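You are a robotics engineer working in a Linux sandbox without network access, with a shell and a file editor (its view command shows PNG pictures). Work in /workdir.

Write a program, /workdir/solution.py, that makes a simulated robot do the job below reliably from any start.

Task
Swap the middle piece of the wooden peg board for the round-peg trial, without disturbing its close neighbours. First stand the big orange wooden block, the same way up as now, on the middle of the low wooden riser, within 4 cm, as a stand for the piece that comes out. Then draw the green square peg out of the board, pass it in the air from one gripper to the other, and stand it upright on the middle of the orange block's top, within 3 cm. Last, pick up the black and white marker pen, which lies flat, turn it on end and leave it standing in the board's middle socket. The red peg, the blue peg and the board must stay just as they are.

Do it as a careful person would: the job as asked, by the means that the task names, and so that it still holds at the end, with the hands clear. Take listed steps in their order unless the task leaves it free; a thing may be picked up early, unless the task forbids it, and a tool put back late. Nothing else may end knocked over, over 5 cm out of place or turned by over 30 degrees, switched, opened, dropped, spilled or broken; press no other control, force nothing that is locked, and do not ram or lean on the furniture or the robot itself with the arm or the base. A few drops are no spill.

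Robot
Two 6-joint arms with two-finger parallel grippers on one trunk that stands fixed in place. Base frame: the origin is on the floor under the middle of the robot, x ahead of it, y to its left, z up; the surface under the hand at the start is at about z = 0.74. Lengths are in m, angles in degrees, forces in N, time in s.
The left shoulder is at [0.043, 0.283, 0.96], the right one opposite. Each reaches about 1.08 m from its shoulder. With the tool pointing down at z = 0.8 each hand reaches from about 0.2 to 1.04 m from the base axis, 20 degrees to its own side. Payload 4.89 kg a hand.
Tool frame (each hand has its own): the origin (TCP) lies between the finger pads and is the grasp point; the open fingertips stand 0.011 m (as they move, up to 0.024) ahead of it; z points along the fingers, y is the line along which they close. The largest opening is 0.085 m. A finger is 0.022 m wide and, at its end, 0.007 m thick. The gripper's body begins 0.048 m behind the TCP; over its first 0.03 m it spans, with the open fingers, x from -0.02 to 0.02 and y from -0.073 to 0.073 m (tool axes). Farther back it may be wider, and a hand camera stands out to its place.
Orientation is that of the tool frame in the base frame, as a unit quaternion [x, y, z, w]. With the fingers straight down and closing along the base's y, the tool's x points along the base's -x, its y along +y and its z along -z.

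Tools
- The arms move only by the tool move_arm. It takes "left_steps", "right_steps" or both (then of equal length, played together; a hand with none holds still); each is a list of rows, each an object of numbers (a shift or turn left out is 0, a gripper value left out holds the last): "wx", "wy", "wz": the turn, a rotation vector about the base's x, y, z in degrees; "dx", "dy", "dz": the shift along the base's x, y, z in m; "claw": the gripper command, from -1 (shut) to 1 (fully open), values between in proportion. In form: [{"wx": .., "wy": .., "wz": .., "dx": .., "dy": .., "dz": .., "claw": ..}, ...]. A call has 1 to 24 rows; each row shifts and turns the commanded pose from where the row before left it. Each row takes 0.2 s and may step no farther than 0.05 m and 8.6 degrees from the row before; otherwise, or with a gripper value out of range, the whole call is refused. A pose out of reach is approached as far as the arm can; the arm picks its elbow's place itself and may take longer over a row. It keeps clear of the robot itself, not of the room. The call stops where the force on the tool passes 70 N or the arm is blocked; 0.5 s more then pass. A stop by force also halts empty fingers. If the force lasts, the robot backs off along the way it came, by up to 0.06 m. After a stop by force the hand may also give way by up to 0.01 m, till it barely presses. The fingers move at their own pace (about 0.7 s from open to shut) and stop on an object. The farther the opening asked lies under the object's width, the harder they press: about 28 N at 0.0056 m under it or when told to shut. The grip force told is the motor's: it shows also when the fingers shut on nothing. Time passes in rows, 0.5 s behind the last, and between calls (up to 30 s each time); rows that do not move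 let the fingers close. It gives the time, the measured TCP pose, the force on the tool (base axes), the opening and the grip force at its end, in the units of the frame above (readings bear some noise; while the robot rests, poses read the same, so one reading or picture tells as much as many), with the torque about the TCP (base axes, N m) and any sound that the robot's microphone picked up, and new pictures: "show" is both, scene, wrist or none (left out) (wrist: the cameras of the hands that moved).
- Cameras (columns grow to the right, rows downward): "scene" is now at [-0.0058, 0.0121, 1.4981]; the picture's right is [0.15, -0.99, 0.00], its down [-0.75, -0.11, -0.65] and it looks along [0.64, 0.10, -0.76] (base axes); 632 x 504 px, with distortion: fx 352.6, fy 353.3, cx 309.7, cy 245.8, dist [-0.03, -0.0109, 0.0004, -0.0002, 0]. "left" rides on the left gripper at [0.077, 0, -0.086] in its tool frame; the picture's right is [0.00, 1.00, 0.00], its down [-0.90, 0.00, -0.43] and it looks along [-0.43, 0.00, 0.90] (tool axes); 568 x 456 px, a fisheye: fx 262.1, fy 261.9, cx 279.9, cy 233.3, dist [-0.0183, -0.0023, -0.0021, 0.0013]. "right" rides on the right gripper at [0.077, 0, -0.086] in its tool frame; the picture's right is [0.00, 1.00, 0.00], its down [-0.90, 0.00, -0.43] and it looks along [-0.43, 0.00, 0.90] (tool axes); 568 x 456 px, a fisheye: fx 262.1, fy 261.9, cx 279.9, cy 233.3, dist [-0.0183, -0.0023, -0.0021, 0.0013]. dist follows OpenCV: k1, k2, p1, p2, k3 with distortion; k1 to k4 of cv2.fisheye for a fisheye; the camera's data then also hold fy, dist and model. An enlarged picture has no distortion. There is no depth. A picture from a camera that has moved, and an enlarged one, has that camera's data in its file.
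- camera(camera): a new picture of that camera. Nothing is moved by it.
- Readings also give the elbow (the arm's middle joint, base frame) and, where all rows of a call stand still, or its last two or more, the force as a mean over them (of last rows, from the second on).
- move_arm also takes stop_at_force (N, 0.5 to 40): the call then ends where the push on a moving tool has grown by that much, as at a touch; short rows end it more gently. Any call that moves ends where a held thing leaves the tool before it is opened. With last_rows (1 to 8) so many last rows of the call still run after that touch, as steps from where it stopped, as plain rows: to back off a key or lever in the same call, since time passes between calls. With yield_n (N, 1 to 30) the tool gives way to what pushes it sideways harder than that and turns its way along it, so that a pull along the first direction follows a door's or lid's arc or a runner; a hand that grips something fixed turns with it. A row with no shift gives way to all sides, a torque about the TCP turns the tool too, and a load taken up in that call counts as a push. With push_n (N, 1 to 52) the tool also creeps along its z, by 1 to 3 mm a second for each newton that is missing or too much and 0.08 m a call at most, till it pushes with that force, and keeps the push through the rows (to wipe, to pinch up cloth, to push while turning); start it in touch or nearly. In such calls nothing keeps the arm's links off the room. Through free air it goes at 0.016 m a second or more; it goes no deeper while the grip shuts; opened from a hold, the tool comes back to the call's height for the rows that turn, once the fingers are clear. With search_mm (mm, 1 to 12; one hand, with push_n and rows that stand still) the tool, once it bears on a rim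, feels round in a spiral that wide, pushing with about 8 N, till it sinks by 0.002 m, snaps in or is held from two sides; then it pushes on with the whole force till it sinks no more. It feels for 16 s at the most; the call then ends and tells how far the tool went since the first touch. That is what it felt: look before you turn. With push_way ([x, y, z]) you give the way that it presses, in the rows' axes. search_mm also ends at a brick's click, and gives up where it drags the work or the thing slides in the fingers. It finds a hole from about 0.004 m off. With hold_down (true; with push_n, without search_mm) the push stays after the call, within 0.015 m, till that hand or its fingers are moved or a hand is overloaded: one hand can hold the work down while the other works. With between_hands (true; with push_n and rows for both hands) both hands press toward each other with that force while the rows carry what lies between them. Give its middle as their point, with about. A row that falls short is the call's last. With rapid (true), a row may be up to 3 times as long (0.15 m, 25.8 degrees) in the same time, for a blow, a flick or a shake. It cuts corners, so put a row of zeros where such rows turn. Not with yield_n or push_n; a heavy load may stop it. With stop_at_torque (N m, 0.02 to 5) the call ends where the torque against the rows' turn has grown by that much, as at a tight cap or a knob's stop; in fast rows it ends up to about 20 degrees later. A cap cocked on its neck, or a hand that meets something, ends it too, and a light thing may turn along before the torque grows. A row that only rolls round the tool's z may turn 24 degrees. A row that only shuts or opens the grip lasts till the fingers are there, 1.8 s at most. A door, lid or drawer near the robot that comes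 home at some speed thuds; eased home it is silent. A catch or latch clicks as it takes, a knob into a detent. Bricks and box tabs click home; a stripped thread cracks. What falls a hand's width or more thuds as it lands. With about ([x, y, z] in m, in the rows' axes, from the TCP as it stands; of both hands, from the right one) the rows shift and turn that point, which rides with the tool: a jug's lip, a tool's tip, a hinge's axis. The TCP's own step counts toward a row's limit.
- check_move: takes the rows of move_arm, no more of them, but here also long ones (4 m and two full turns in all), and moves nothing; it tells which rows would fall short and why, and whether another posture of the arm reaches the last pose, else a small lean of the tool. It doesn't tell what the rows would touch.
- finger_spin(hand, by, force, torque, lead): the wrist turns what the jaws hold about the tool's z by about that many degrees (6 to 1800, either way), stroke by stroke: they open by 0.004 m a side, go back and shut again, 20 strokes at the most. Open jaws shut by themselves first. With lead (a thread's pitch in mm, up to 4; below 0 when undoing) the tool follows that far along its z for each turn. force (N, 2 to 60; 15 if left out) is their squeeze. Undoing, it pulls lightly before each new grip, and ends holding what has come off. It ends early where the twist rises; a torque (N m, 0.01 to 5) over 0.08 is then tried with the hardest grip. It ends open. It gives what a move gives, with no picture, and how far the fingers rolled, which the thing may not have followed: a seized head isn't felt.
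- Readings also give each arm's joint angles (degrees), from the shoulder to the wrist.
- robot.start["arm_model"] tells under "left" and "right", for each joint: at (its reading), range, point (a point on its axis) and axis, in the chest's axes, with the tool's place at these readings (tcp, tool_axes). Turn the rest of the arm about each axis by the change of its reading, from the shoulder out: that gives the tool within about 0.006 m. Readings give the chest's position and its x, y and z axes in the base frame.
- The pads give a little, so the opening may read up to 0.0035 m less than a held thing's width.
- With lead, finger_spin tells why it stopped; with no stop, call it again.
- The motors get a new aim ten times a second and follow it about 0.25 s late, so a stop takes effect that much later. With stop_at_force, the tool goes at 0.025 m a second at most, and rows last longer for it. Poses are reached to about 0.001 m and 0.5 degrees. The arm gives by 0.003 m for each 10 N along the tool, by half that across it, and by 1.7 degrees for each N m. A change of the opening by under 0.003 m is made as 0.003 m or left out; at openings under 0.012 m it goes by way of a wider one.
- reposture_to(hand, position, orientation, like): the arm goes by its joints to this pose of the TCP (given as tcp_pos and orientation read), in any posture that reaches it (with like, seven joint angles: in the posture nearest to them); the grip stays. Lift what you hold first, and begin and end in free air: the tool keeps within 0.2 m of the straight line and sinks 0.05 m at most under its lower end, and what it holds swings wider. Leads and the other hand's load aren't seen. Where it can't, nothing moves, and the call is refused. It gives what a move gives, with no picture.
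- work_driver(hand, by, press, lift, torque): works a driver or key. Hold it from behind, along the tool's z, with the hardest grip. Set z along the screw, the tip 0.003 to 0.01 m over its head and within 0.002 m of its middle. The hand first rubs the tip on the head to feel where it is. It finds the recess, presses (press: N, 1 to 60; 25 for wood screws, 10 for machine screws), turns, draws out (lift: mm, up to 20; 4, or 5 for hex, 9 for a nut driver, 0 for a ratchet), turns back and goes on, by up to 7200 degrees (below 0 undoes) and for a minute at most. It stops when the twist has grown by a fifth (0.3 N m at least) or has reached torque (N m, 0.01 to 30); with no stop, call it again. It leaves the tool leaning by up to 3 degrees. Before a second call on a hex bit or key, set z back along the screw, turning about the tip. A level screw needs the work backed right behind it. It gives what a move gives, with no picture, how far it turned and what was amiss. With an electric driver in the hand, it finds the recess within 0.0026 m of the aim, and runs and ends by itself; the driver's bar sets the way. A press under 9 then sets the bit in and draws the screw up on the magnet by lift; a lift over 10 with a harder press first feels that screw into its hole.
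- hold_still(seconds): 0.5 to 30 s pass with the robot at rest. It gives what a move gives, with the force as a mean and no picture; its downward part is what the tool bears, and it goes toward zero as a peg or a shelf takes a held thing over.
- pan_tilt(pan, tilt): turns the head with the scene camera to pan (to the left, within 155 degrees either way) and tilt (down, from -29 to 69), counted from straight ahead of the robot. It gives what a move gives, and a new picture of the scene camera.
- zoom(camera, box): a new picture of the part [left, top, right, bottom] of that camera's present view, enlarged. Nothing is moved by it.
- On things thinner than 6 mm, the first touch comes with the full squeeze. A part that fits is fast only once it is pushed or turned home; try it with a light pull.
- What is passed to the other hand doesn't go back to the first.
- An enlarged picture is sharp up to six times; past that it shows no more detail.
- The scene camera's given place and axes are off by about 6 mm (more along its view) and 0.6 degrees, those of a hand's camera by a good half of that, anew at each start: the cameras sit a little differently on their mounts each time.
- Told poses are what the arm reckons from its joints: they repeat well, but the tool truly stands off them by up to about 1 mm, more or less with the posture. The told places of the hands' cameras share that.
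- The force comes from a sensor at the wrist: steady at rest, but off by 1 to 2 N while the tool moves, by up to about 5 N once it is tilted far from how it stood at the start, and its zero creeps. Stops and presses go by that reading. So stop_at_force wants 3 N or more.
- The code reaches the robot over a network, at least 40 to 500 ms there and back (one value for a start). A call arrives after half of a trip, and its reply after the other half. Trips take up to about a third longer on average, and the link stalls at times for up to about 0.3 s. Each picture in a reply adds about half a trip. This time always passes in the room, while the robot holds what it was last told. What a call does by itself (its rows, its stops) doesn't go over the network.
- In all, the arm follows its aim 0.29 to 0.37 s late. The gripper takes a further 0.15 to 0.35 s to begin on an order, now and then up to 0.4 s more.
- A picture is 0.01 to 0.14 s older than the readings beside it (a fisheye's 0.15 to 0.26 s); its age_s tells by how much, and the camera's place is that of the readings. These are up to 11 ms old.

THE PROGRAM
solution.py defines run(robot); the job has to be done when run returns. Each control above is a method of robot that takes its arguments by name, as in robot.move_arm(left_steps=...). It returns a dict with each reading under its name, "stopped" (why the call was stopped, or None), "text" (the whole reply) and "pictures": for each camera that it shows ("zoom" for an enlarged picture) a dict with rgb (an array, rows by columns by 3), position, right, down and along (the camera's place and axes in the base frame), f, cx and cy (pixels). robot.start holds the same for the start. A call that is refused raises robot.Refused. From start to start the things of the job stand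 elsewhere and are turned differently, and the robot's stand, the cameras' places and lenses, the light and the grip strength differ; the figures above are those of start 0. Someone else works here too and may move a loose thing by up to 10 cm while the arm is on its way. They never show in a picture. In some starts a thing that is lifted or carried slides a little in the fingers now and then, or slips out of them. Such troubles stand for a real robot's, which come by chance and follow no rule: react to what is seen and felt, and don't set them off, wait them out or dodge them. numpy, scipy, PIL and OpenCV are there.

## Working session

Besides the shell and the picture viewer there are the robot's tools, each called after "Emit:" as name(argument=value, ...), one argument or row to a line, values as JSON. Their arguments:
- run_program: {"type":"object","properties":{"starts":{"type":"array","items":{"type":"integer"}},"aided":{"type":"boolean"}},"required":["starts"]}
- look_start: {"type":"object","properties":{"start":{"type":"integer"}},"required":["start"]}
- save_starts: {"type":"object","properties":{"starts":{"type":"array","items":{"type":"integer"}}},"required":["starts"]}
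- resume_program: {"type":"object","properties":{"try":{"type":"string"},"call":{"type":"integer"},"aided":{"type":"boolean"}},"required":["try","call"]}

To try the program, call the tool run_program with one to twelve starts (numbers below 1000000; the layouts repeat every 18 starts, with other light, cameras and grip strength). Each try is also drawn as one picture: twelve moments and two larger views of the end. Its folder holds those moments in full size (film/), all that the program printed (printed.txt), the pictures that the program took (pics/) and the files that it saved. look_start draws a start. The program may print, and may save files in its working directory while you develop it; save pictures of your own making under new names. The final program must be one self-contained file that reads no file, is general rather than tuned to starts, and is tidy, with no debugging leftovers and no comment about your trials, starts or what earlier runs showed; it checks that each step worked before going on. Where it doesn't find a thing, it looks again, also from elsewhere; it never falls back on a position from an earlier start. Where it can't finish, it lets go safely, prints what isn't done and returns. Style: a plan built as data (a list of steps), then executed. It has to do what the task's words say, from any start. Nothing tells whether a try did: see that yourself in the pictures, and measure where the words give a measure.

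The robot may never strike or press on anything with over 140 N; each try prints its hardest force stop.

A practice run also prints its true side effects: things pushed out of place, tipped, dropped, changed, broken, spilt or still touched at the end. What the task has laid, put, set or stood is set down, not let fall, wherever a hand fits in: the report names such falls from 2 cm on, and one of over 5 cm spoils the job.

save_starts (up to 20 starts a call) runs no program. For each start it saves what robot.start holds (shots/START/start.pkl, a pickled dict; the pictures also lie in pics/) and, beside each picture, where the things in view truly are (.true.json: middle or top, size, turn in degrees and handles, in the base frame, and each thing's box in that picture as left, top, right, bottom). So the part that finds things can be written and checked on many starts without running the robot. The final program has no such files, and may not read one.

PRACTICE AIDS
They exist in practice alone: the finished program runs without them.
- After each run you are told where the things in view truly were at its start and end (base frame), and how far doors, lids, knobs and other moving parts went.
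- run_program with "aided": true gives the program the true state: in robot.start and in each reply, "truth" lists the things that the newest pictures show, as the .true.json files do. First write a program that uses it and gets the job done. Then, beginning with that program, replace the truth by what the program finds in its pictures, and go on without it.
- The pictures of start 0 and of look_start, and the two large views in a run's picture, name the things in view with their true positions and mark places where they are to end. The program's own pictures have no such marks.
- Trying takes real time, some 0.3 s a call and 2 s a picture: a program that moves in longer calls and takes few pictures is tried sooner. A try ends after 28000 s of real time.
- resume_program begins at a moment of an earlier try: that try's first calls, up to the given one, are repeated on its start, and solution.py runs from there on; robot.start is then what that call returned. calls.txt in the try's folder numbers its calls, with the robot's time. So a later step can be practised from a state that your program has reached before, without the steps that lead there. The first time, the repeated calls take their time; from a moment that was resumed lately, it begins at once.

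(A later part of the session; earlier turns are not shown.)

```bash
cd /workdir && cat build.sh && ls parts dev && wc -l parts/*.py && diff -r parts dev/parts_v9
```

```text
#!/bin/sh
cd /workdir
python3 - "$@" <<'PY'
import sys,glob
s="\n\n\n".join(open(f).read().strip("\n") for f in sorted(glob.glob("parts/*.py")))+"\n"
if sys.argv[1:]==["dev"]: s+=open("dev/hooks.py").read()
open("solution.py","w").write(s)
PY
dev:
a.txt
aided_steps.py
b.txt
data.py
ed.py
ev.sh
fake.py
hooks.py
lib.py
logsheet.py
mc.py
mc_a.txt
mc_b.txt
mkresume.py
mkresume2.py
parts_v1
parts_v2
parts_v3
parts_v4
parts_v5
parts_v6
parts_v7
parts_v8
parts_v9
scen.py
scenes0.png
scenes1.png
scenes2.png
sheet.png
sheet.py
solution_dev_009.py
summ.py
t1.py
t2.py
t3.py
t4.py
t5.py
t6.py
t7.py
t8.py
t9.py
t_a.py
t_aim.py
t_bare.py
t_below.py
t_below2.py
t_cal.py
t_cal2.py
t_col.py
t_drop.py
t_far.py
t_hand.py
t_kin.py
t_lay.py
t_map.py
t_near.py
t_paths.py
t_peg.py
t_peg2.py
t_pen.py
t_pole.py
t_prop.py
t_route.py
t_scene.py
weak.py

parts:
10_geometry.py
20_vision.py
30_motion.py
35_seeing.py
40_grasps.py
50_steps.py
  362 parts/10_geometry.py
  453 parts/20_vision.py
  199 parts/30_motion.py
  209 parts/35_seeing.py
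  273 parts/40_grasps.py
  321 parts/50_steps.py
 1817 total
diff -r parts/20_vision.py dev/parts_v9/20_vision.py
418c418
<         return 1.0 * (np.abs(poses[:, 2, 2]) < np.cos(np.radians(52)))
---
>         return 1.0 * (np.abs(poses[:, 2, 2]) < np.cos(np.radians(42)))
421c421
<     play, leans = np.arange(-0.009, 0.01, 0.0045), np.radians(np.arange(-44, 45, 4))
---
>     play, leans = np.arange(-0.009, 0.01, 0.0045), np.radians(np.arange(-40, 41, 4))
424c424
<                         if np.hypot(a, b) < 0.87 and max(abs(x + 0.03 * b), abs(y - 0.03 * a)) < 0.012])
---
>                         if np.hypot(a, b) < 0.72 and max(abs(x + 0.03 * b), abs(y - 0.03 * a)) < 0.012])
```

```bash
cd /workdir && cat parts/50_steps.py
```

```text
# ---------------------------------------------------------------- the steps

TOUCH_N = 4.0
BRUSH_N = 3.0           # about the block's weight
LOOSE_GRIP = 0.01       # a thing that has slid this far in the fingers is gripped anew
NEAR_ENOUGH = {"block": 0.03, "peg": 0.022, "pen": 0.025}
MOST_SETBACKS = 12      # for each thing


def make_room(job, _):
    """Draw the hands in before they swing aside, and see how far the table reaches."""
    for hand in HANDS:
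        job.go(hand, shift(x=min(0.42 - job.tcp(hand)[0, 3], 0)) @ job.tcp(hand))
    job.rest()
    job.table = job.scene()
    job.fence_off()


def survey(job, _):
    """Find the things, and learn from the red and blue pegs how each camera sits on its mount."""
    for name in ("board", "riser", "block"):
        job.find(name, UNSURE_HEIGHT)
    job.at["peg"] = in_socket(job.at["board"], "peg")
    views = job.close_up(job.at["board"], 0.14)
    for hand in HANDS:
        for pose in job.viewpoints(hand, job.at["peg"][:3, 3] + 0.02 * UP, 3):
            job.go(hand, pose)
            views.append(job.view(hand))
        job.rest()
    for spread in (0.009, 0.004, 0.002):
        fits = [track(LOOKS["board"], job.at["board"], [view], spread, UNSURE_HEIGHT) for view in views]
        fits = [fit for fit in fits if fit.match > 0.5]
        if len(fits) < 3:
            raise Trouble("the board's pegs do not show clearly")
        job.note("board", calibrate(job.at["board"], fits))
    job.at["peg"] = in_socket(job.at["board"], "peg")
    job.find("riser")
    job.spot("pen", [job.scene()], TABLE)


def aim(job, name):
    """Bring an open hand over a thing, following it until it keeps still; returns the grip."""
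    grip = job.choose_grip(name)
    for _ in range(8):
        job.rest([OTHER[grip.hand]])
        job.set_fingers(grip.hand, grip.opening)
        job.go(grip.hand, raised(grip.pose, HOVER))
        before = job.at[name]
        if not job.spot_again(name, [job.view(grip.hand)]):
            raise Trouble(f"the {name} is not where it was")
        distance, angle = gap(before, job.at[name])
        grip.pose = job.at[name] @ inverse(before) @ grip.pose
        if distance > 0.015 or angle > 8:
            grip = job.choose_grip(name)
        elif distance < 0.004 and angle < 3:
            job.slide(grip.hand, raised(grip.pose, 0.04))
            if job.still_there(name, grip.hand):
                return grip
            job.slide(grip.hand, raised(grip.pose, HOVER))
    raise Trouble(f"the {name} does not keep still")


def set_down(job, hand, depth):
    """Lower a held thing until it touches, let go and withdraw."""
    name = job.held[hand][0]
    job.slide(hand, raised(job.tcp(hand), -depth), 0.003, TOUCH_N)
    job.release(hand, OPENING[name])
    job.slide(hand, withdrawn(name, job.tcp(hand)))


def touch_down(job, hand, pose):
    """Lower the tool by feel; True if it meets something at about the given pose."""
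    touched = (job.slide(hand, raised(pose, 0.008), 0.004, TOUCH_N)
               or job.slide(hand, raised(pose, -0.012), 0.001, TOUCH_N))
    return touched and job.tcp(hand)[2, 3] - pose[2, 3] < 0.02


def close_on(job, name, grip):
    """Come down on a thing and shut the fingers on it."""
    if job.slide(grip.hand, grip.pose, 0.005, guard=6) or not job.grasp(grip.hand, name):
        job.set_fingers(grip.hand, grip.opening)
        job.slide(grip.hand, raised(job.tcp(grip.hand), HOVER))
        raise Trouble(f"the fingers missed the {name}")


def drag_out(job, name, grip):
    """Draw a thing along on its support: the block between the fingers, a rod under their tips."""
    hand = grip.hand
    if name == "block":
        close_on(job, name, grip)
        job.slide(hand, shift(*grip.drag) @ job.tcp(hand), PACE[name], guard=10)
        job.release(hand, grip.opening)
    elif touch_down(job, hand, grip.pose):
        row = {"dx": float(grip.drag[0] / 24), "dy": float(grip.drag[1] / 24)}
        job.move(hand, [row] * 24, push_n=5, push_way=[0, 0, -1])
        job.at[name] = shift(*grip.drag) @ job.at[name]
    job.slide(hand, raised(job.tcp(hand), HOVER))


def put_aside(job, hand):
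    job.go(hand, raised(job.choose_spot(hand), CLEARANCE))
    set_down(job, hand, 2 * CLEARANCE)


def pick(job, name):
    if job.holder(name):
        return
    if name == "block" and "peg" in job.placed:
        job.placed.discard("peg")
        pick(job, "peg")
    for hand in list(job.held):
        put_aside(job, hand)
    job.rest()
    if not job.spot_again("board", job.close_up(job.at["board"], 0.14)):
        job.find("board")
    job.find(name)
    grip = aim(job, name)
    if grip.drag is not None:
        drag_out(job, name, grip)
        raise Trouble(f"the {name} could not be lifted where it was and has been drawn nearer")
    hand, lift = grip.hand, CLEARANCE + 0.025 * job.in_board(name)
    close_on(job, name, grip)
    job.slide(hand, raised(job.tcp(hand), lift), 0.008)
    slid = job.check_grip(hand)
    if grip.makeshift:
        put_aside(job, hand)
        raise Trouble(f"the {name} lay awkwardly and has been shifted")
    if slid > LOOSE_GRIP:
        set_down(job, hand, lift)
        raise Trouble(f"the {name} slid in the fingers")


def hand_over(job, name):
    giver = job.holder(name)
    taker = OTHER[giver]
    if giver == job.taker:
        return
    job.rest()
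    job.go(giver, job.choose_meeting(giver))
    job.check_grip(giver)
    job.set_fingers(taker, OPENING[name])
    for _ in range(4):
        job.go(taker, taking_grip(job.where(name), job.tcp(giver)) @ APPROACH)
        if job.check_grip(giver, [taker]) < 0.005:
            break
    if job.slide(taker, taking_grip(job.where(name), job.tcp(giver)), 0.005, guard=6) or not job.grasp(taker, name):
        job.set_fingers(taker, OPENING[name])
        job.slide(taker, job.tcp(taker) @ APPROACH)
        raise Trouble("the second hand missed the peg")
    job.release(giver, OPENING[name])
    job.taker = taker
    job.slide(giver, job.tcp(giver) @ APPROACH)
    job.rest()
    job.check_grip(taker)


def feel_along(job, hand, path):
    """Carry the block by feel, with a look at the grip every so often: dragged along, it would push things aside."""
    inside = job.held[hand][1]
    for first in range(0, len(path), 7):
        touched = job.follow(hand, np.array([job.tcp(hand), *path[first:first + 7]]), PACE["block"], BRUSH_N)
        job.check_grip(hand)
        if gap(inside, job.held[hand][1])[0] > LOOSE_GRIP:
            set_down(job, hand, 2 * CLEARANCE)
            raise Trouble("the block slid in the fingers")
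        if touched:
            raise Trouble("the block touched something on its way")


def carry(job, name, goal):
    """Carry a held thing low. The block goes slowly over the table, and then up and over the riser's edge in one go."""
    hand = job.holder(name)
    path = job.route(hand, goal)
    if name == "block":
        middles = (path @ job.held[hand][1])[:, :3, 3]
        low = max(np.argmax(middles[:, 2] > middles[0, 2] + 0.015) - 3, 0)
        over = np.argmax(beside(middles, job.at["riser"], SIZE["riser"] - 0.06) < 0.001)
        if low < over:
            feel_along(job, hand, path[1:low + 1])
            job.travel(hand, path[low:over + 1], 0.028)
            path = np.array([job.tcp(hand), *path[over:]])
    job.travel(hand, path)


def check_standing(job, name):
    """Judge, from where it was last seen, whether a thing stands at its place."""
    offset = (job.at[name] - job.place_of(name))[:3, 3]
    slant = lean(end_down(job.at[name], make_pose(TOOL_DOWN)) if name == "pen" else job.at[name])
    if np.linalg.norm(offset) > NEAR_ENOUGH[name] or abs(offset[2]) > 0.01 or slant > 15:
        job.placed.discard(name)
        raise Trouble(f"the {name} does not stand at its place", name)
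    job.placed.add(name)


def confirm(job, name, hand_views=()):
    """Look at the place where a thing should stand, and elsewhere if it does not show there."""
    if not job.shows(name, [*hand_views, *job.close_up(job.place_of(name), 0.12)]):
        job.placed.discard(name)
        job.rest()
        job.find(name)
    check_standing(job, name)


def check_block(job):
    """See from afar that nobody has moved the block off its place."""
    job.spot_again("block", job.close_up(job.at["block"], 0.16))
    check_standing(job, "block")


def check_block_below(job, hand):
    """The same from the hand that holds the peg over it, which draws back for a better look if in doubt."""
    if not job.block_below(hand):
        over = job.tcp(hand)
        job.go(hand, shift(x=-0.3) @ over)
        job.find("block")
        check_standing(job, "block")
        job.go(hand, over)


def put(job, name):
    hand, height = job.holder(name), PAUSE_HEIGHT[name]
    if name == "peg":
        check_block(job)
    pose = job.choose_place(name)
    carry(job, name, raised(pose, height))
    for _ in range(4):
        job.check_grip(hand)
        if name == "peg":
            check_block_below(job, hand)
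        thing, place = end_down(job.where(name), job.tcp(hand)), job.place_of(name)
        pose = upright(shift(*place[:3, 3]) @ make_pose(thing[:3, :3]), place[2, 3]) @ inverse(thing) @ job.tcp(hand)
        distance, angle = gap(raised(pose, height), job.tcp(hand))
        if distance < 0.004 and angle < 2.5:
            break
        if ease(job.space(hand, OPENING[name], (name,)), [*descent(pose, height), withdrawn(name, pose)]) is None:
            pose = job.choose_place(name)
        job.go(hand, raised(pose, height))
    job.slide(hand, raised(pose, height))
    if not touch_down(job, hand, pose):
        job.slide(hand, raised(pose, height))
        raise Trouble(f"the {name} did not touch down where it should")
    job.release(hand, OPENING[name])
    job.at[name] = levelled(job.at[name])
    job.at[name][2, 3] = job.place_of(name)[2, 3]
    job.slide(hand, withdrawn(name, job.tcp(hand)), 0.01)
    confirm(job, name, [job.view(hand)])


def finish(job, _):
    job.rest()
    check_block(job)
    for name in ("block", "peg", "pen"):
        confirm(job, name)


@dataclass(frozen=True)
class Step:
    title: str
    action: callable
    thing: str = None


PLAN = [
    Step("take the arms out of the view", make_room),
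    Step("find the things and calibrate the cameras", survey),
    Step("pick up the orange block", pick, "block"),
    Step("stand the block on the middle of the riser", put, "block"),
    Step("draw the green peg out of the board", pick, "peg"),
    Step("pass the peg to the other gripper", hand_over, "peg"),
    Step("stand the peg on the middle of the block", put, "peg"),
    Step("pick up the marker pen", pick, "pen"),
    Step("stand the pen in the middle socket", put, "pen"),
    Step("take the hands clear and check the result", finish),
]


def back_off(job):
    """Lift the empty hands away from whatever they are near."""
    for hand in HANDS:
        tcp, space = job.tcp(hand), job.space(hand)
        ways = [pose for pose in (tcp @ shift(z=-0.06), raised(tcp, 0.04)) if space.free(pose[None], 0.003)]
        if hand not in job.held and tcp[2, 3] < 1.0 and ways:
            job.slide(hand, ways[0])
    job.rest()


def let_go(job):
    for hand in list(job.held):
        put_aside(job, hand)
    back_off(job)


def attempt(action, *arguments):
    """Run an action; returns the trouble that it met, if any."""
    try:
        action(*arguments)
    except Trouble as trouble:
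        return trouble
    return None


def run(robot):
    job, index, setbacks = Job(robot), 0, Counter()
    while index < len(PLAN):
        step = PLAN[index]
        job.setbacks = setbacks[step.thing]
        trouble = None if step.thing in job.placed else attempt(step.action, job, step.thing)
        if trouble is None:
            index += 1
            continue
        thing = trouble.thing or step.thing
        print(f"{step.title}: {trouble}")
        setbacks[thing] += 1
        if setbacks[thing] > MOST_SETBACKS:
            attempt(let_go, job)
            print("Not done:", "; ".join(step.title for step in PLAN[index:] if step.thing not in job.placed))
            return
        attempt(back_off, job)
        if thing and not job.holder(thing):
            index = [step.thing for step in PLAN].index(thing)
    print("The job is done.")
```

```bash
cd /workdir && cat parts/35_seeing.py && sed -n 250,453p parts/20_vision.py
```

```text
# ---------------------------------------------------------------- finding the things

TABLE = ((0.2, -0.6), (1.15, 0.85))
HEAD_POSES = ((10, 50), (40, 55), (-25, 50), (10, 68))
LOOKOUTS = (("left", (0.45, 0.35, 1.08)), ("right", (0.45, -0.15, 1.08)),
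            ("left", (0.75, 0.3, 1.08)), ("right", (0.75, -0.15, 1.12)))
LYING = turn("y", 90)
POSTURES = {"peg": (np.eye(4), LYING), "pen": (LYING,)}
SUPPORTS = {"block": ("riser",), "peg": ("riser", "board", "block"), "pen": ("riser", "board")}
GOOD_MATCH = {"block": 0.62, "riser": 0.55, "board": 0.55, "peg": 0.55, "pen": 0.55}
CLEAR_MATCH = 0.78


def on_top(support, support_name, name):
    """The pose of a thing that stands on the middle of another's top."""
    return make_pose(position=support[:3, 3] + UP * (size_of(support_name)[2] + size_of(name)[2]) / 2)


def in_socket(board, name, place=0):
    """The pose of a peg or the pen that stands in one of the board's sockets."""
    return board @ shift(place * PEG_PITCH, 0, (SIZE["board"][2] + size_of(name)[2]) / 2 - SOCKET_DEPTH)


def nearest_twin(name, pose, last):
    """Of the poses in which a thing looks the same, the likeliest after the one it last had."""
    if name == "peg" and lean(pose) > 45:     # a peg that topples leaves its foot behind
        behind = last @ [0, 0, -0.25, 1]
        if pose[:2, 2] @ (pose[:2, 3] - behind[:2]) < 0:
            pose = pose @ turn("x", 180)
    twins = [pose @ turn("z", angle) for angle in range(0, 360, LOOKS[name].symmetry)]
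    return min(twins, key=lambda twin: gap(twin, last)[1])


class Observer(Body):
    """The robot with its cameras."""

    def __init__(self, robot):
        super().__init__(robot)
        self.cameras = {name: Camera(name) for name in ("scene", *HANDS)}
        self.head, self.overview = None, None
        self.table = None       # a picture of the table with the arms out of the way

    def view(self, hand):
        self.settle()
        return View(self.call("camera", camera=hand)["pictures"][hand], self.cameras[hand], self.tcp(hand))

    def scene(self, head=HEAD_POSES[0]):
        self.settle()
        picture = self.call("pan_tilt", pan=head[0], tilt=head[1])["pictures"]["scene"]
        self.head, self.overview = head, View(picture, self.cameras["scene"])
        return self.overview

    def close_up(self, pose, half):
        """A list with an enlarged scene picture of what is within half (m) of a pose; empty if out of view."""
        self.settle()
        point = (inverse(self.overview.pose()) @ pose)[:3, 3]
        centre, seen = self.overview.pixels(point)
        if not seen:
            if self.head == HEAD_POSES[0]:
                return []
            self.scene()
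            return self.close_up(pose, half)
        reach = half * self.overview.lens["f"] / point[2] * np.array([1.2, 1.0])
        box = np.clip([centre - reach, centre + reach], 0, self.overview.rgb.shape[1::-1]).astype(int)
        picture = self.call("zoom", camera="scene", box=box.ravel().tolist())["pictures"]["zoom"]
        return [View(picture, self.cameras["scene"])]

    def outlooks(self):
        """Pictures of the table, from one place after another."""
        for head in HEAD_POSES:
            yield self.scene(head)
        for hand, position in LOOKOUTS:
            if hand not in self.held:
                self.go(hand, tool_pose(position))
                view = self.view(hand)
                self.rest([hand])
                yield view

    def bareness(self, spots):
        """For each spot, the share of the surroundings that shows as bare table."""
        patches = (spots * [1, 1, 0] + TABLE_Z * UP)[:, None] + grid(0.01, (-0.08, -0.08), (0.081, 0.081))
        return self.table.colour_at("wood", apply(inverse(self.table.pose()), patches))[0].mean(1)

    def fence_off(self):
        """Keep the arms from reaching out past the table's right edge, where other equipment stands."""
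        view, sides = self.scene(HEAD_POSES[2]), np.arange(0, -1, -0.01)
        points = np.array([[(x, y, TABLE_Z) for x in np.arange(0.45, 0.75, 0.02)] for y in sides])
        wood = view.colour_at("wood", apply(inverse(view.pose()), points))[0].mean(1)
        edge = sides[wood > 0.5].min(initial=-0.3)
        self.walls.append((shift(1.02, edge - 0.56, 1.0), np.array([1.0, 1.0, 2.0])))

    def seats(self, name, region, eye):
        """The ways in which a thing may rest in a region, in sight of an eye: (look, posture, places of its middle)."""
        look, size = LOOKS[name], size_of(name)
        places = grid(look.step, *region) + TABLE_Z * UP
        for support in SUPPORTS.get(name, ()):
            if support in self.at:
                pose, outline = self.at[support], size_of(support)
                top = pose[2, 3] + outline[2] / 2
                away = beside(places, pose, outline)
                sighted = places + (eye - places) * (top - places[:, 2:]) / (eye[2] - places[:, 2:])
                hidden = (beside(sighted, pose, outline) < 1e-3) & (support == "riser")
                places[away < 1e-3, 2] = top
                places = places[(away < 1e-3) | ((away > size.min() / 2 - look.step) & ~hidden)]
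        for posture, level in product(POSTURES.get(name, (np.eye(4),)), np.unique(places[:, 2])):
            yield look, posture, places[places[:, 2] == level] + UP * half_height(posture, size)
        if name == "peg":
            socket = in_socket(self.at["board"], name)[:3, 3]
            yield LOOKS["seated peg"], np.eye(4), socket + grid(0.005, (-0.01, -0.01), (0.011, 0.011))

    def propped(self, name, view, region):
        """Fits of a fallen thing that leans on the side of another, with its low end on the table or the riser."""
        for support in SUPPORTS[name]:
            pose, outline = self.at[support], size_of(support)
            places = grid(LOOKS[name].step, *region) + (pose[2, 3] - outline[2] / 2) * UP
            yield search_propped(name, view, places, pose, outline)

    def note(self, name, pose):
        self.at[name] = nearest_twin(name, pose, self.at.get(name, self.lost.get(name, pose)))
        if name == "board":
            self.at.update(red=in_socket(pose, "red", -1), blue=in_socket(pose, "blue", 1))

    def in_board(self, name):
        """Whether a thing has one end in the middle socket."""
        ends = apply(self.at[name], np.outer((-0.5, 0.5), UP) * size_of(name))
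        return np.linalg.norm(ends - self.at["board"][:3, 3] + 0.009 * UP, axis=1).min() < 0.025

    def on_riser(self, name):
        return beside(self.at[name][None, :3, 3], self.at["riser"], SIZE["riser"])[0] < 1e-3

    def socket_free(self):
        return "peg" not in self.at or not self.in_board("peg")

    def sighting(self, name, view, region, freedom):
        """The best fit of a resting thing in one picture, or None if there is no good one."""
        seats = self.seats(name, region, view.pose()[:3, 3])
        fits = [search(look, view, [seat], freedom) for look, *seat in seats]
        if name == "block" and name in self.at:     # where a picture leaves doubt, it has stayed where it was
            height = TABLE_Z + SIZE["riser"][2] * self.on_riser(name) + SIZE[name][2] / 2
            fits.append(track(LOOKS[name], upright(self.at[name], height), [view], 0.002))
            fits[-1].merit += 0.1
        if name == "pen" and self.socket_free():
            fits.append(fit_in_socket(in_socket(self.at["board"], name), [view]))
        if name in SLANTS and name in self.lost and not any(fit.match > 0.9 for fit in fits if fit):
            fits.extend(self.propped(name, view, region))
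        fits = [fit for fit in fits if fit and fit.merit > fit.match >= GOOD_MATCH[name]]
        return max(fits, key=lambda fit: fit.merit, default=None)

    def spot(self, name, views, region, freedom=RESTING):
        """Search pictures for a resting thing in a region until one shows it clearly; True if it is there."""
        fits = []
        for view in views:
            fit = self.sighting(name, view, region, freedom)
            if fit and view is self.overview:
                for closer in self.close_up(fit.pose, 0.07 + 0.7 * size_of(name).max()):
                    fit = self.sighting(name, closer, region, freedom)
            if fit:
                fits.append(fit)
                if fit.match >= CLEAR_MATCH:
                    break
        if fits:
            self.note(name, max(fits, key=lambda fit: fit.merit).pose)
        return bool(fits)

    def spot_again(self, name, views, reach=0.14):
        middle = self.at[name][:2, 3]
        return self.spot(name, views, (middle - reach, middle + reach))

    def find(self, name, freedom=RESTING):
        """Search the whole table for a thing."""
        if not self.spot(name, self.outlooks(), TABLE, freedom):
            raise Trouble(f"the {name} is nowhere to be seen")

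    def shows(self, name, views):
        """Whether a thing shows where it was set down; its pose is refined if so."""
        if not views:
            return False
        fit = (fit_in_socket(in_socket(self.at["board"], name), views) if name == "pen"
               else track(LOOKS[name], self.at[name], views, 0.003))
        if fit.match > 0.45:
            self.note(name, fit.pose)
        return fit.match > 0.45

    def still_there(self, name, hand):
        """Whether a thing is where the open fingers of a hand are about to come down on it."""
        pose = self.at[name]
        look = LOOKS["seated peg" if name == "peg" and self.in_board(name) else name]
        fit = track(look, pose, [self.view(hand)], 0.002)
        across = (fit.pose - pose)[:3, 3] @ self.tcp(hand)[:3, 1]
        return fit.match > 0.4 and abs(across) < 0.004 and gap(pose, fit.pose)[1] < 8

    def block_below(self, hand):
        """Whether a hand's camera sees the block, where it was, below the peg that it holds."""
        fit = track(LOOKS["block"], self.at["block"], [self.view(hand)], 0.002)
        return fit.match > 0.4 and gap(fit.pose, self.at["block"])[0] < 0.008

    def check_grip(self, hand, witnesses=()):
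        """See how a held thing lies in the fingers; returns how far (m) it has slid."""
        name, inside = self.held[hand]
        views = [self.view(camera) for camera in (hand, *witnesses)] + self.close_up(self.where(name), 0.12)
        tool = self.tcp(hand)
        fit = fit_in_fingers(LOOKS[name], tool, inside, views)
        if fit.match < 0.25:
            return 0.0
        now = inverse(tool) @ fit.pose
        self.held[hand] = (name, now)
        return np.linalg.norm(inverse(now)[:3, 3] - inverse(inside)[:3, 3])


        camera = self.view.told @ (self.view.camera.mount if mount is None else mount)
        return ((self.view.pixels(apply(inverse(camera) @ pose, self.points))[0] - self.pixels) * self.normals).sum(1)

    def grain(self, pose):
        """How many pixels an outline may miss by and still be right."""
        return max(0.7, 0.0004 * self.view.lens["f"] / np.linalg.norm(self.view.told[:3, 3] - pose[:3, 3]))


def find_edges(look, pose, view, reach):
    """Look across the outline, up to the reach (m), for the sharpest step out of each shape's colour."""
    to_camera = inverse(view.pose()) @ pose
    eye = inverse(to_camera)[None, :3, 3]
    span = max(2.5, reach * view.lens["f"] / np.linalg.norm(eye))
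    offsets = np.arange(-np.ceil(span) - 3, np.ceil(span) + 3.5, 0.5)
    found, whole = [(np.zeros((0, 3)), np.zeros((0, 2)), np.zeros((0, 2)), np.zeros(0))], 0
    for shape in look.shapes:
        points, outward, bounds = (part[0] for part in shape.outline(eye))
        whole += bounds.sum()
        pixels, seen = view.pixels(apply(to_camera, points))
        normals = unit(view.pixels(apply(to_camera, points + 1e-4 * outward))[0] - pixels)
        keep = bounds & seen
        if not keep.any():
            continue
        points, pixels, normals = points[keep], pixels[keep], normals[keep]
        sideways = normals[:, None, None, ::-1] * [1, -1] * np.array([-1.5, 0, 1.5])[:, None]
        comb = pixels[:, None, None] + offsets[:, None, None] * normals[:, None, None] + sideways
        rgb, like = sample(view.rgb, comb).mean(2), sample(view.likeness(shape.colour), comb).mean(2)
        change = rgb[:, 7:-5] - rgb[:, 5:-7]
        grey = change.mean(2)
        step = np.sqrt(grey ** 2 + 9 * ((change - grey[..., None]) ** 2).sum(2))
        leaves = np.clip(like[:, :-12] * (1.15 - like[:, 12:]), 0, 1)
        merit = step * leaves * np.exp(-0.5 * (offsets[6:-6] / span) ** 2)
        rows, peak = np.arange(len(points)), merit.argmax(1)
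        for _ in range(3):
            around = np.clip(peak[:, None] + [-1, 0, 1], 0, step.shape[1] - 1)
            peak = around[rows, step[rows[:, None], around].argmax(1)]
        before, at, after = step[rows[:, None], np.clip(peak[:, None] + [-1, 0, 1], 0, step.shape[1] - 1)].T
        fine = np.clip(0.5 * (after - before) / np.maximum(2 * at - before - after, 1e-6), -0.5, 0.5)
        distance = offsets[6:-6][peak] + 0.5 * fine
        weights = ramp(at, 1.5, 5) * ramp(leaves[rows, peak], 0.1, 0.4)
        found.append((points, pixels + distance[:, None] * normals, normals, weights))
    return Edges(view, *map(np.concatenate, zip(*found)), whole)


def least_misses(misses, size, weights, limits=(6.0, 4.0, 2.5, 1.5, 1.5)):
    """Robust Gauss-Newton over unknowns that are scaled to be of size one beforehand."""
    values = np.zeros(size)
    for limit in limits:
        now = misses(values)
        slopes = np.array([(misses(values + 1e-3 * row) - now) / 1e-3 for row in np.eye(size)])
        trust = weights / (1 + (now / limit) ** 2) ** 2
        values -= np.linalg.solve(slopes * trust @ slopes.T + np.eye(size), slopes @ (trust * now) + values)
    return values


@dataclass
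class Fit:
    pose: np.ndarray
    match: float        # the share of the outline that lies on edges
    edges: list
    merit: float = 0.0


def align(look, pose, views, axes, freedom):
    """Pull the outline onto the edges; freedom tells how far the pose may go along and about the axes."""
    start, now = pose, pose
    for reach in (0.6 * look.step, 0.3 * look.step, 0.2 * look.step):
        edges = [find_edges(look, now, view, reach) for view in views]
        grains = [e.grain(now) for e in edges]

        def misses(values):
            moved = nudged(start, axes, values * freedom)[0]
            return np.concatenate([e.misses(moved) / grain for e, grain in zip(edges, grains)])

        values = least_misses(misses, 6, np.concatenate([e.weights for e in edges]))
        now = nudged(start, axes, values * freedom)[0]
    on_edge = np.concatenate([e.weights for e in edges]) * (np.abs(misses(values)) < 2)
    return Fit(now, on_edge.sum() / max(sum(e.whole for e in edges), 1), edges)


RESTING = np.array([0.02, 0.02, 0.0005, 0.002, 0.002, 0.3])
UNSURE_HEIGHT = np.array([0.02, 0.02, 0.006, 0.01, 0.01, 0.3])
IN_FINGERS = np.array([0.012, 0.001, 0.012, 0.01, 0.2, 0.01])
LEANING = np.array([0.01, 0.01, 0.002, 0.2, 0.2, 0.001])
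PROPPED = np.array([0.01, 0.01, 0.001, 0.1, 0.1, 0.2])
SLANTS = {"peg": range(15, 85, 8), "pen": (*range(50, 85, 6), *range(100, 135, 6))}     # of a rod that is propped up


def no_doubt(poses):
    return np.zeros(len(poses))


def best_fit(look, poses, views, axes, spread, freedom, doubt=no_doubt):
    """Refine the most promising of many poses, and keep the best; doubt tells what counts against a pose."""
    scores = np.mean([outline_score(look, poses, view, look.step) for view in views], 0) - doubt(poses)
    chosen = []
    for pose in poses[np.argsort(-scores)[:400]]:
        if len(chosen) < 4 and all(np.abs(pose[:3, 3] - other[:3, 3]).max() > 1.6 * look.step
                                   or np.abs(pose[:3, :3] - other[:3, :3]).max() > 0.2 for other in chosen):
            chosen.append(pose)
    fits = [align(look, climb(look, pose, views, axes, spread, doubt), views, axes, freedom) for pose in chosen]
    for fit in fits:
        score = np.mean([outline_score(look, fit.pose[None], view, 0.4 * look.step) for view in views])
        fit.merit = fit.match + score - 2 * doubt(fit.pose[None])[0]
    return max(fits, key=lambda fit: fit.merit)


def candidates(look, view, posture, places):
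    """Scores and poses for a thing in the given posture at the places, turned in any way about the vertical."""
    poses = np.tile(posture, (len(places), 1, 1))
    poses[:, :3, 3] = places
    if not any(look.probes[0][1][:2]):
        poses = poses[probe_score(look.probes[:1], poses, view) > 0.4]
    period = look.symmetry if posture[2, 2] > 0.999 else 360
    for rotation in Rotation.from_euler("z", np.arange(0, np.radians(period), look.yaw_step())).as_matrix():
        poses[:, :3, :3] = rotation @ posture[:3, :3]
        scores = probe_score(look.probes, poses, view)
        order = np.argsort(-scores)[:min(400, (scores > 0.6).sum())]
        yield scores[order], poses[order]


def search(look, view, seats, freedom=RESTING, doubt=no_doubt):
    """The best fit of a thing at any of the seats, which are pairs of a posture and places; None if there is none."""
    scores, poses = map(np.concatenate, zip(*(found for seat in seats for found in candidates(look, view, *seat))))
    poses = poses[np.argsort(doubt(poses) - scores)[:5000]]
    spread = np.r_[look.step, look.step, 0, 0, 0, look.yaw_step()] * 0.8
    return best_fit(look, poses, [view], np.eye(3), spread, freedom, doubt) if len(poses) else None


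def search_propped(name, view, places, support, outline):
    """The best fit of a rod that stands on the places at a slant, with its upper half resting on a support."""
    size, balls = size_of(name), box_balls(size_of(name), 0.008)

    def doubt(poses):
        whole = placed(poses, balls)
        upper = np.where(whole[..., 2:3] > poses[:, None, 2:3, 3], whole, whole + [0, 0, 1, 0])
        apart, sunk = box_gap(upper, support, outline), -box_gap(whole, support, outline)
        return 0.05 + 0.4 * (ramp(apart, 0.004, 0.014) + ramp(sunk, 0.001, 0.008))

    seats, away = [], beside(places, support, outline)
    for posture in (turn("y", slant) for slant in SLANTS[name]):
        height = half_height(posture, size)
        if height < outline[2] + size[0] / 2:
            seats.append((posture, places[(away > 0) & (away < size[2] / 2 * posture[0, 2] + size[0])] + height * UP))
    return search(LOOKS[name], view, seats, PROPPED, doubt)


def track(look, pose, views, spread, freedom=RESTING):
    """The best fit of a resting thing within about the spread (m) of where it is thought to be."""
    steps = np.r_[spread, spread, min(spread, freedom[2]), 0, 0, 5 * spread]
    return best_fit(look, pose[None], views, np.eye(3), steps, freedom)


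def fit_in_fingers(look, tool, inside, views):
    """The best fit of a held thing, which may have slid along the pads or turned between them."""
    def doubt(poses):
        change = inverse(tool) @ poses @ inverse(inside)
        return 0.05 * np.hypot(np.linalg.norm(change[:, :3, 3], axis=1) / 0.012, change[:, 0, 2] / 0.12)

    slides, turns = np.arange(-0.036, 0.037, 0.004), np.radians(np.arange(-36, 37, 4))
    changes = np.array([(x, 0, z, 0, angle, 0) for x, z, angle in product(slides, slides, turns)])
    poses = nudged(tool, tool[:3, :3], changes) @ inside
    return best_fit(look, poses, views, tool[:3, :3], np.array([0.003, 0, 0.003, 0, 0.04, 0]), IN_FINGERS, doubt)


def fit_in_socket(standing, views):
    """The best fit of the pen in its socket, either end down; it may lean, and its foot has some play."""
    def doubt(poses):
        return 1.0 * (np.abs(poses[:, 2, 2]) < np.cos(np.radians(52)))

    foot = shift(*standing[:3, 3]) @ shift(z=-SIZE["pen"][2] / 2)
    play, leans = np.arange(-0.009, 0.01, 0.0045), np.radians(np.arange(-44, 45, 4))
    changes = np.array([(x, y, 0.009 * np.sin(np.hypot(a, b)), a, b, 0)
                        for x, y, a, b in product(play, play, leans, leans)
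                        if np.hypot(a, b) < 0.87 and max(abs(x + 0.03 * b), abs(y - 0.03 * a)) < 0.012])
    poses = nudged(foot, np.eye(3), changes) @ inverse(foot) @ standing
    spread = np.array([0.002, 0.002, 0.001, 0.03, 0.03, 0])
    fits = [best_fit(LOOKS[look], poses @ turn("x", flip), views, np.eye(3), spread, LEANING, doubt)
            for look, flip in (("pen on its butt", 0), ("pen on its cap", 180))]
    return max(fits, key=lambda fit: fit.merit)


def calibrate(board, fits):
    """Adjust the board's pose and the mounts of all cameras that saw it, together; returns the pose.

    Each arm stands a little off its told pose, so each camera may see the board a little shifted."""
    board = upright(board, TABLE_Z + SIZE["board"][2] / 2)
    edges = [e for fit in fits for e in fit.edges]
    cameras = {e.view.camera.name: e.view.camera for e in edges}

    def unpack(values):
        pose = nudged(board, np.eye(3), values[:6] * RESTING)[0]
        return pose, {name: (shift(*nine[6:] * 0.001) @ pose, twist(nine[:6] * camera.doubt()))
                      for (name, camera), nine in zip(cameras.items(), values[6:].reshape(-1, 9))}

    def misses(values):
        seen = unpack(values)[1]
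        return np.concatenate([e.misses(*seen[e.view.camera.name]) / e.grain(board) for e in edges])

    weights = 0.25 * np.concatenate([e.weights for e in edges])
    pose, seen = unpack(least_misses(misses, 6 + 9 * len(cameras), weights, (30, 12, 6, 3, 2, 1.5)))
    for name, camera in cameras.items():
        camera.mount = seen[name][1]
    return pose
```

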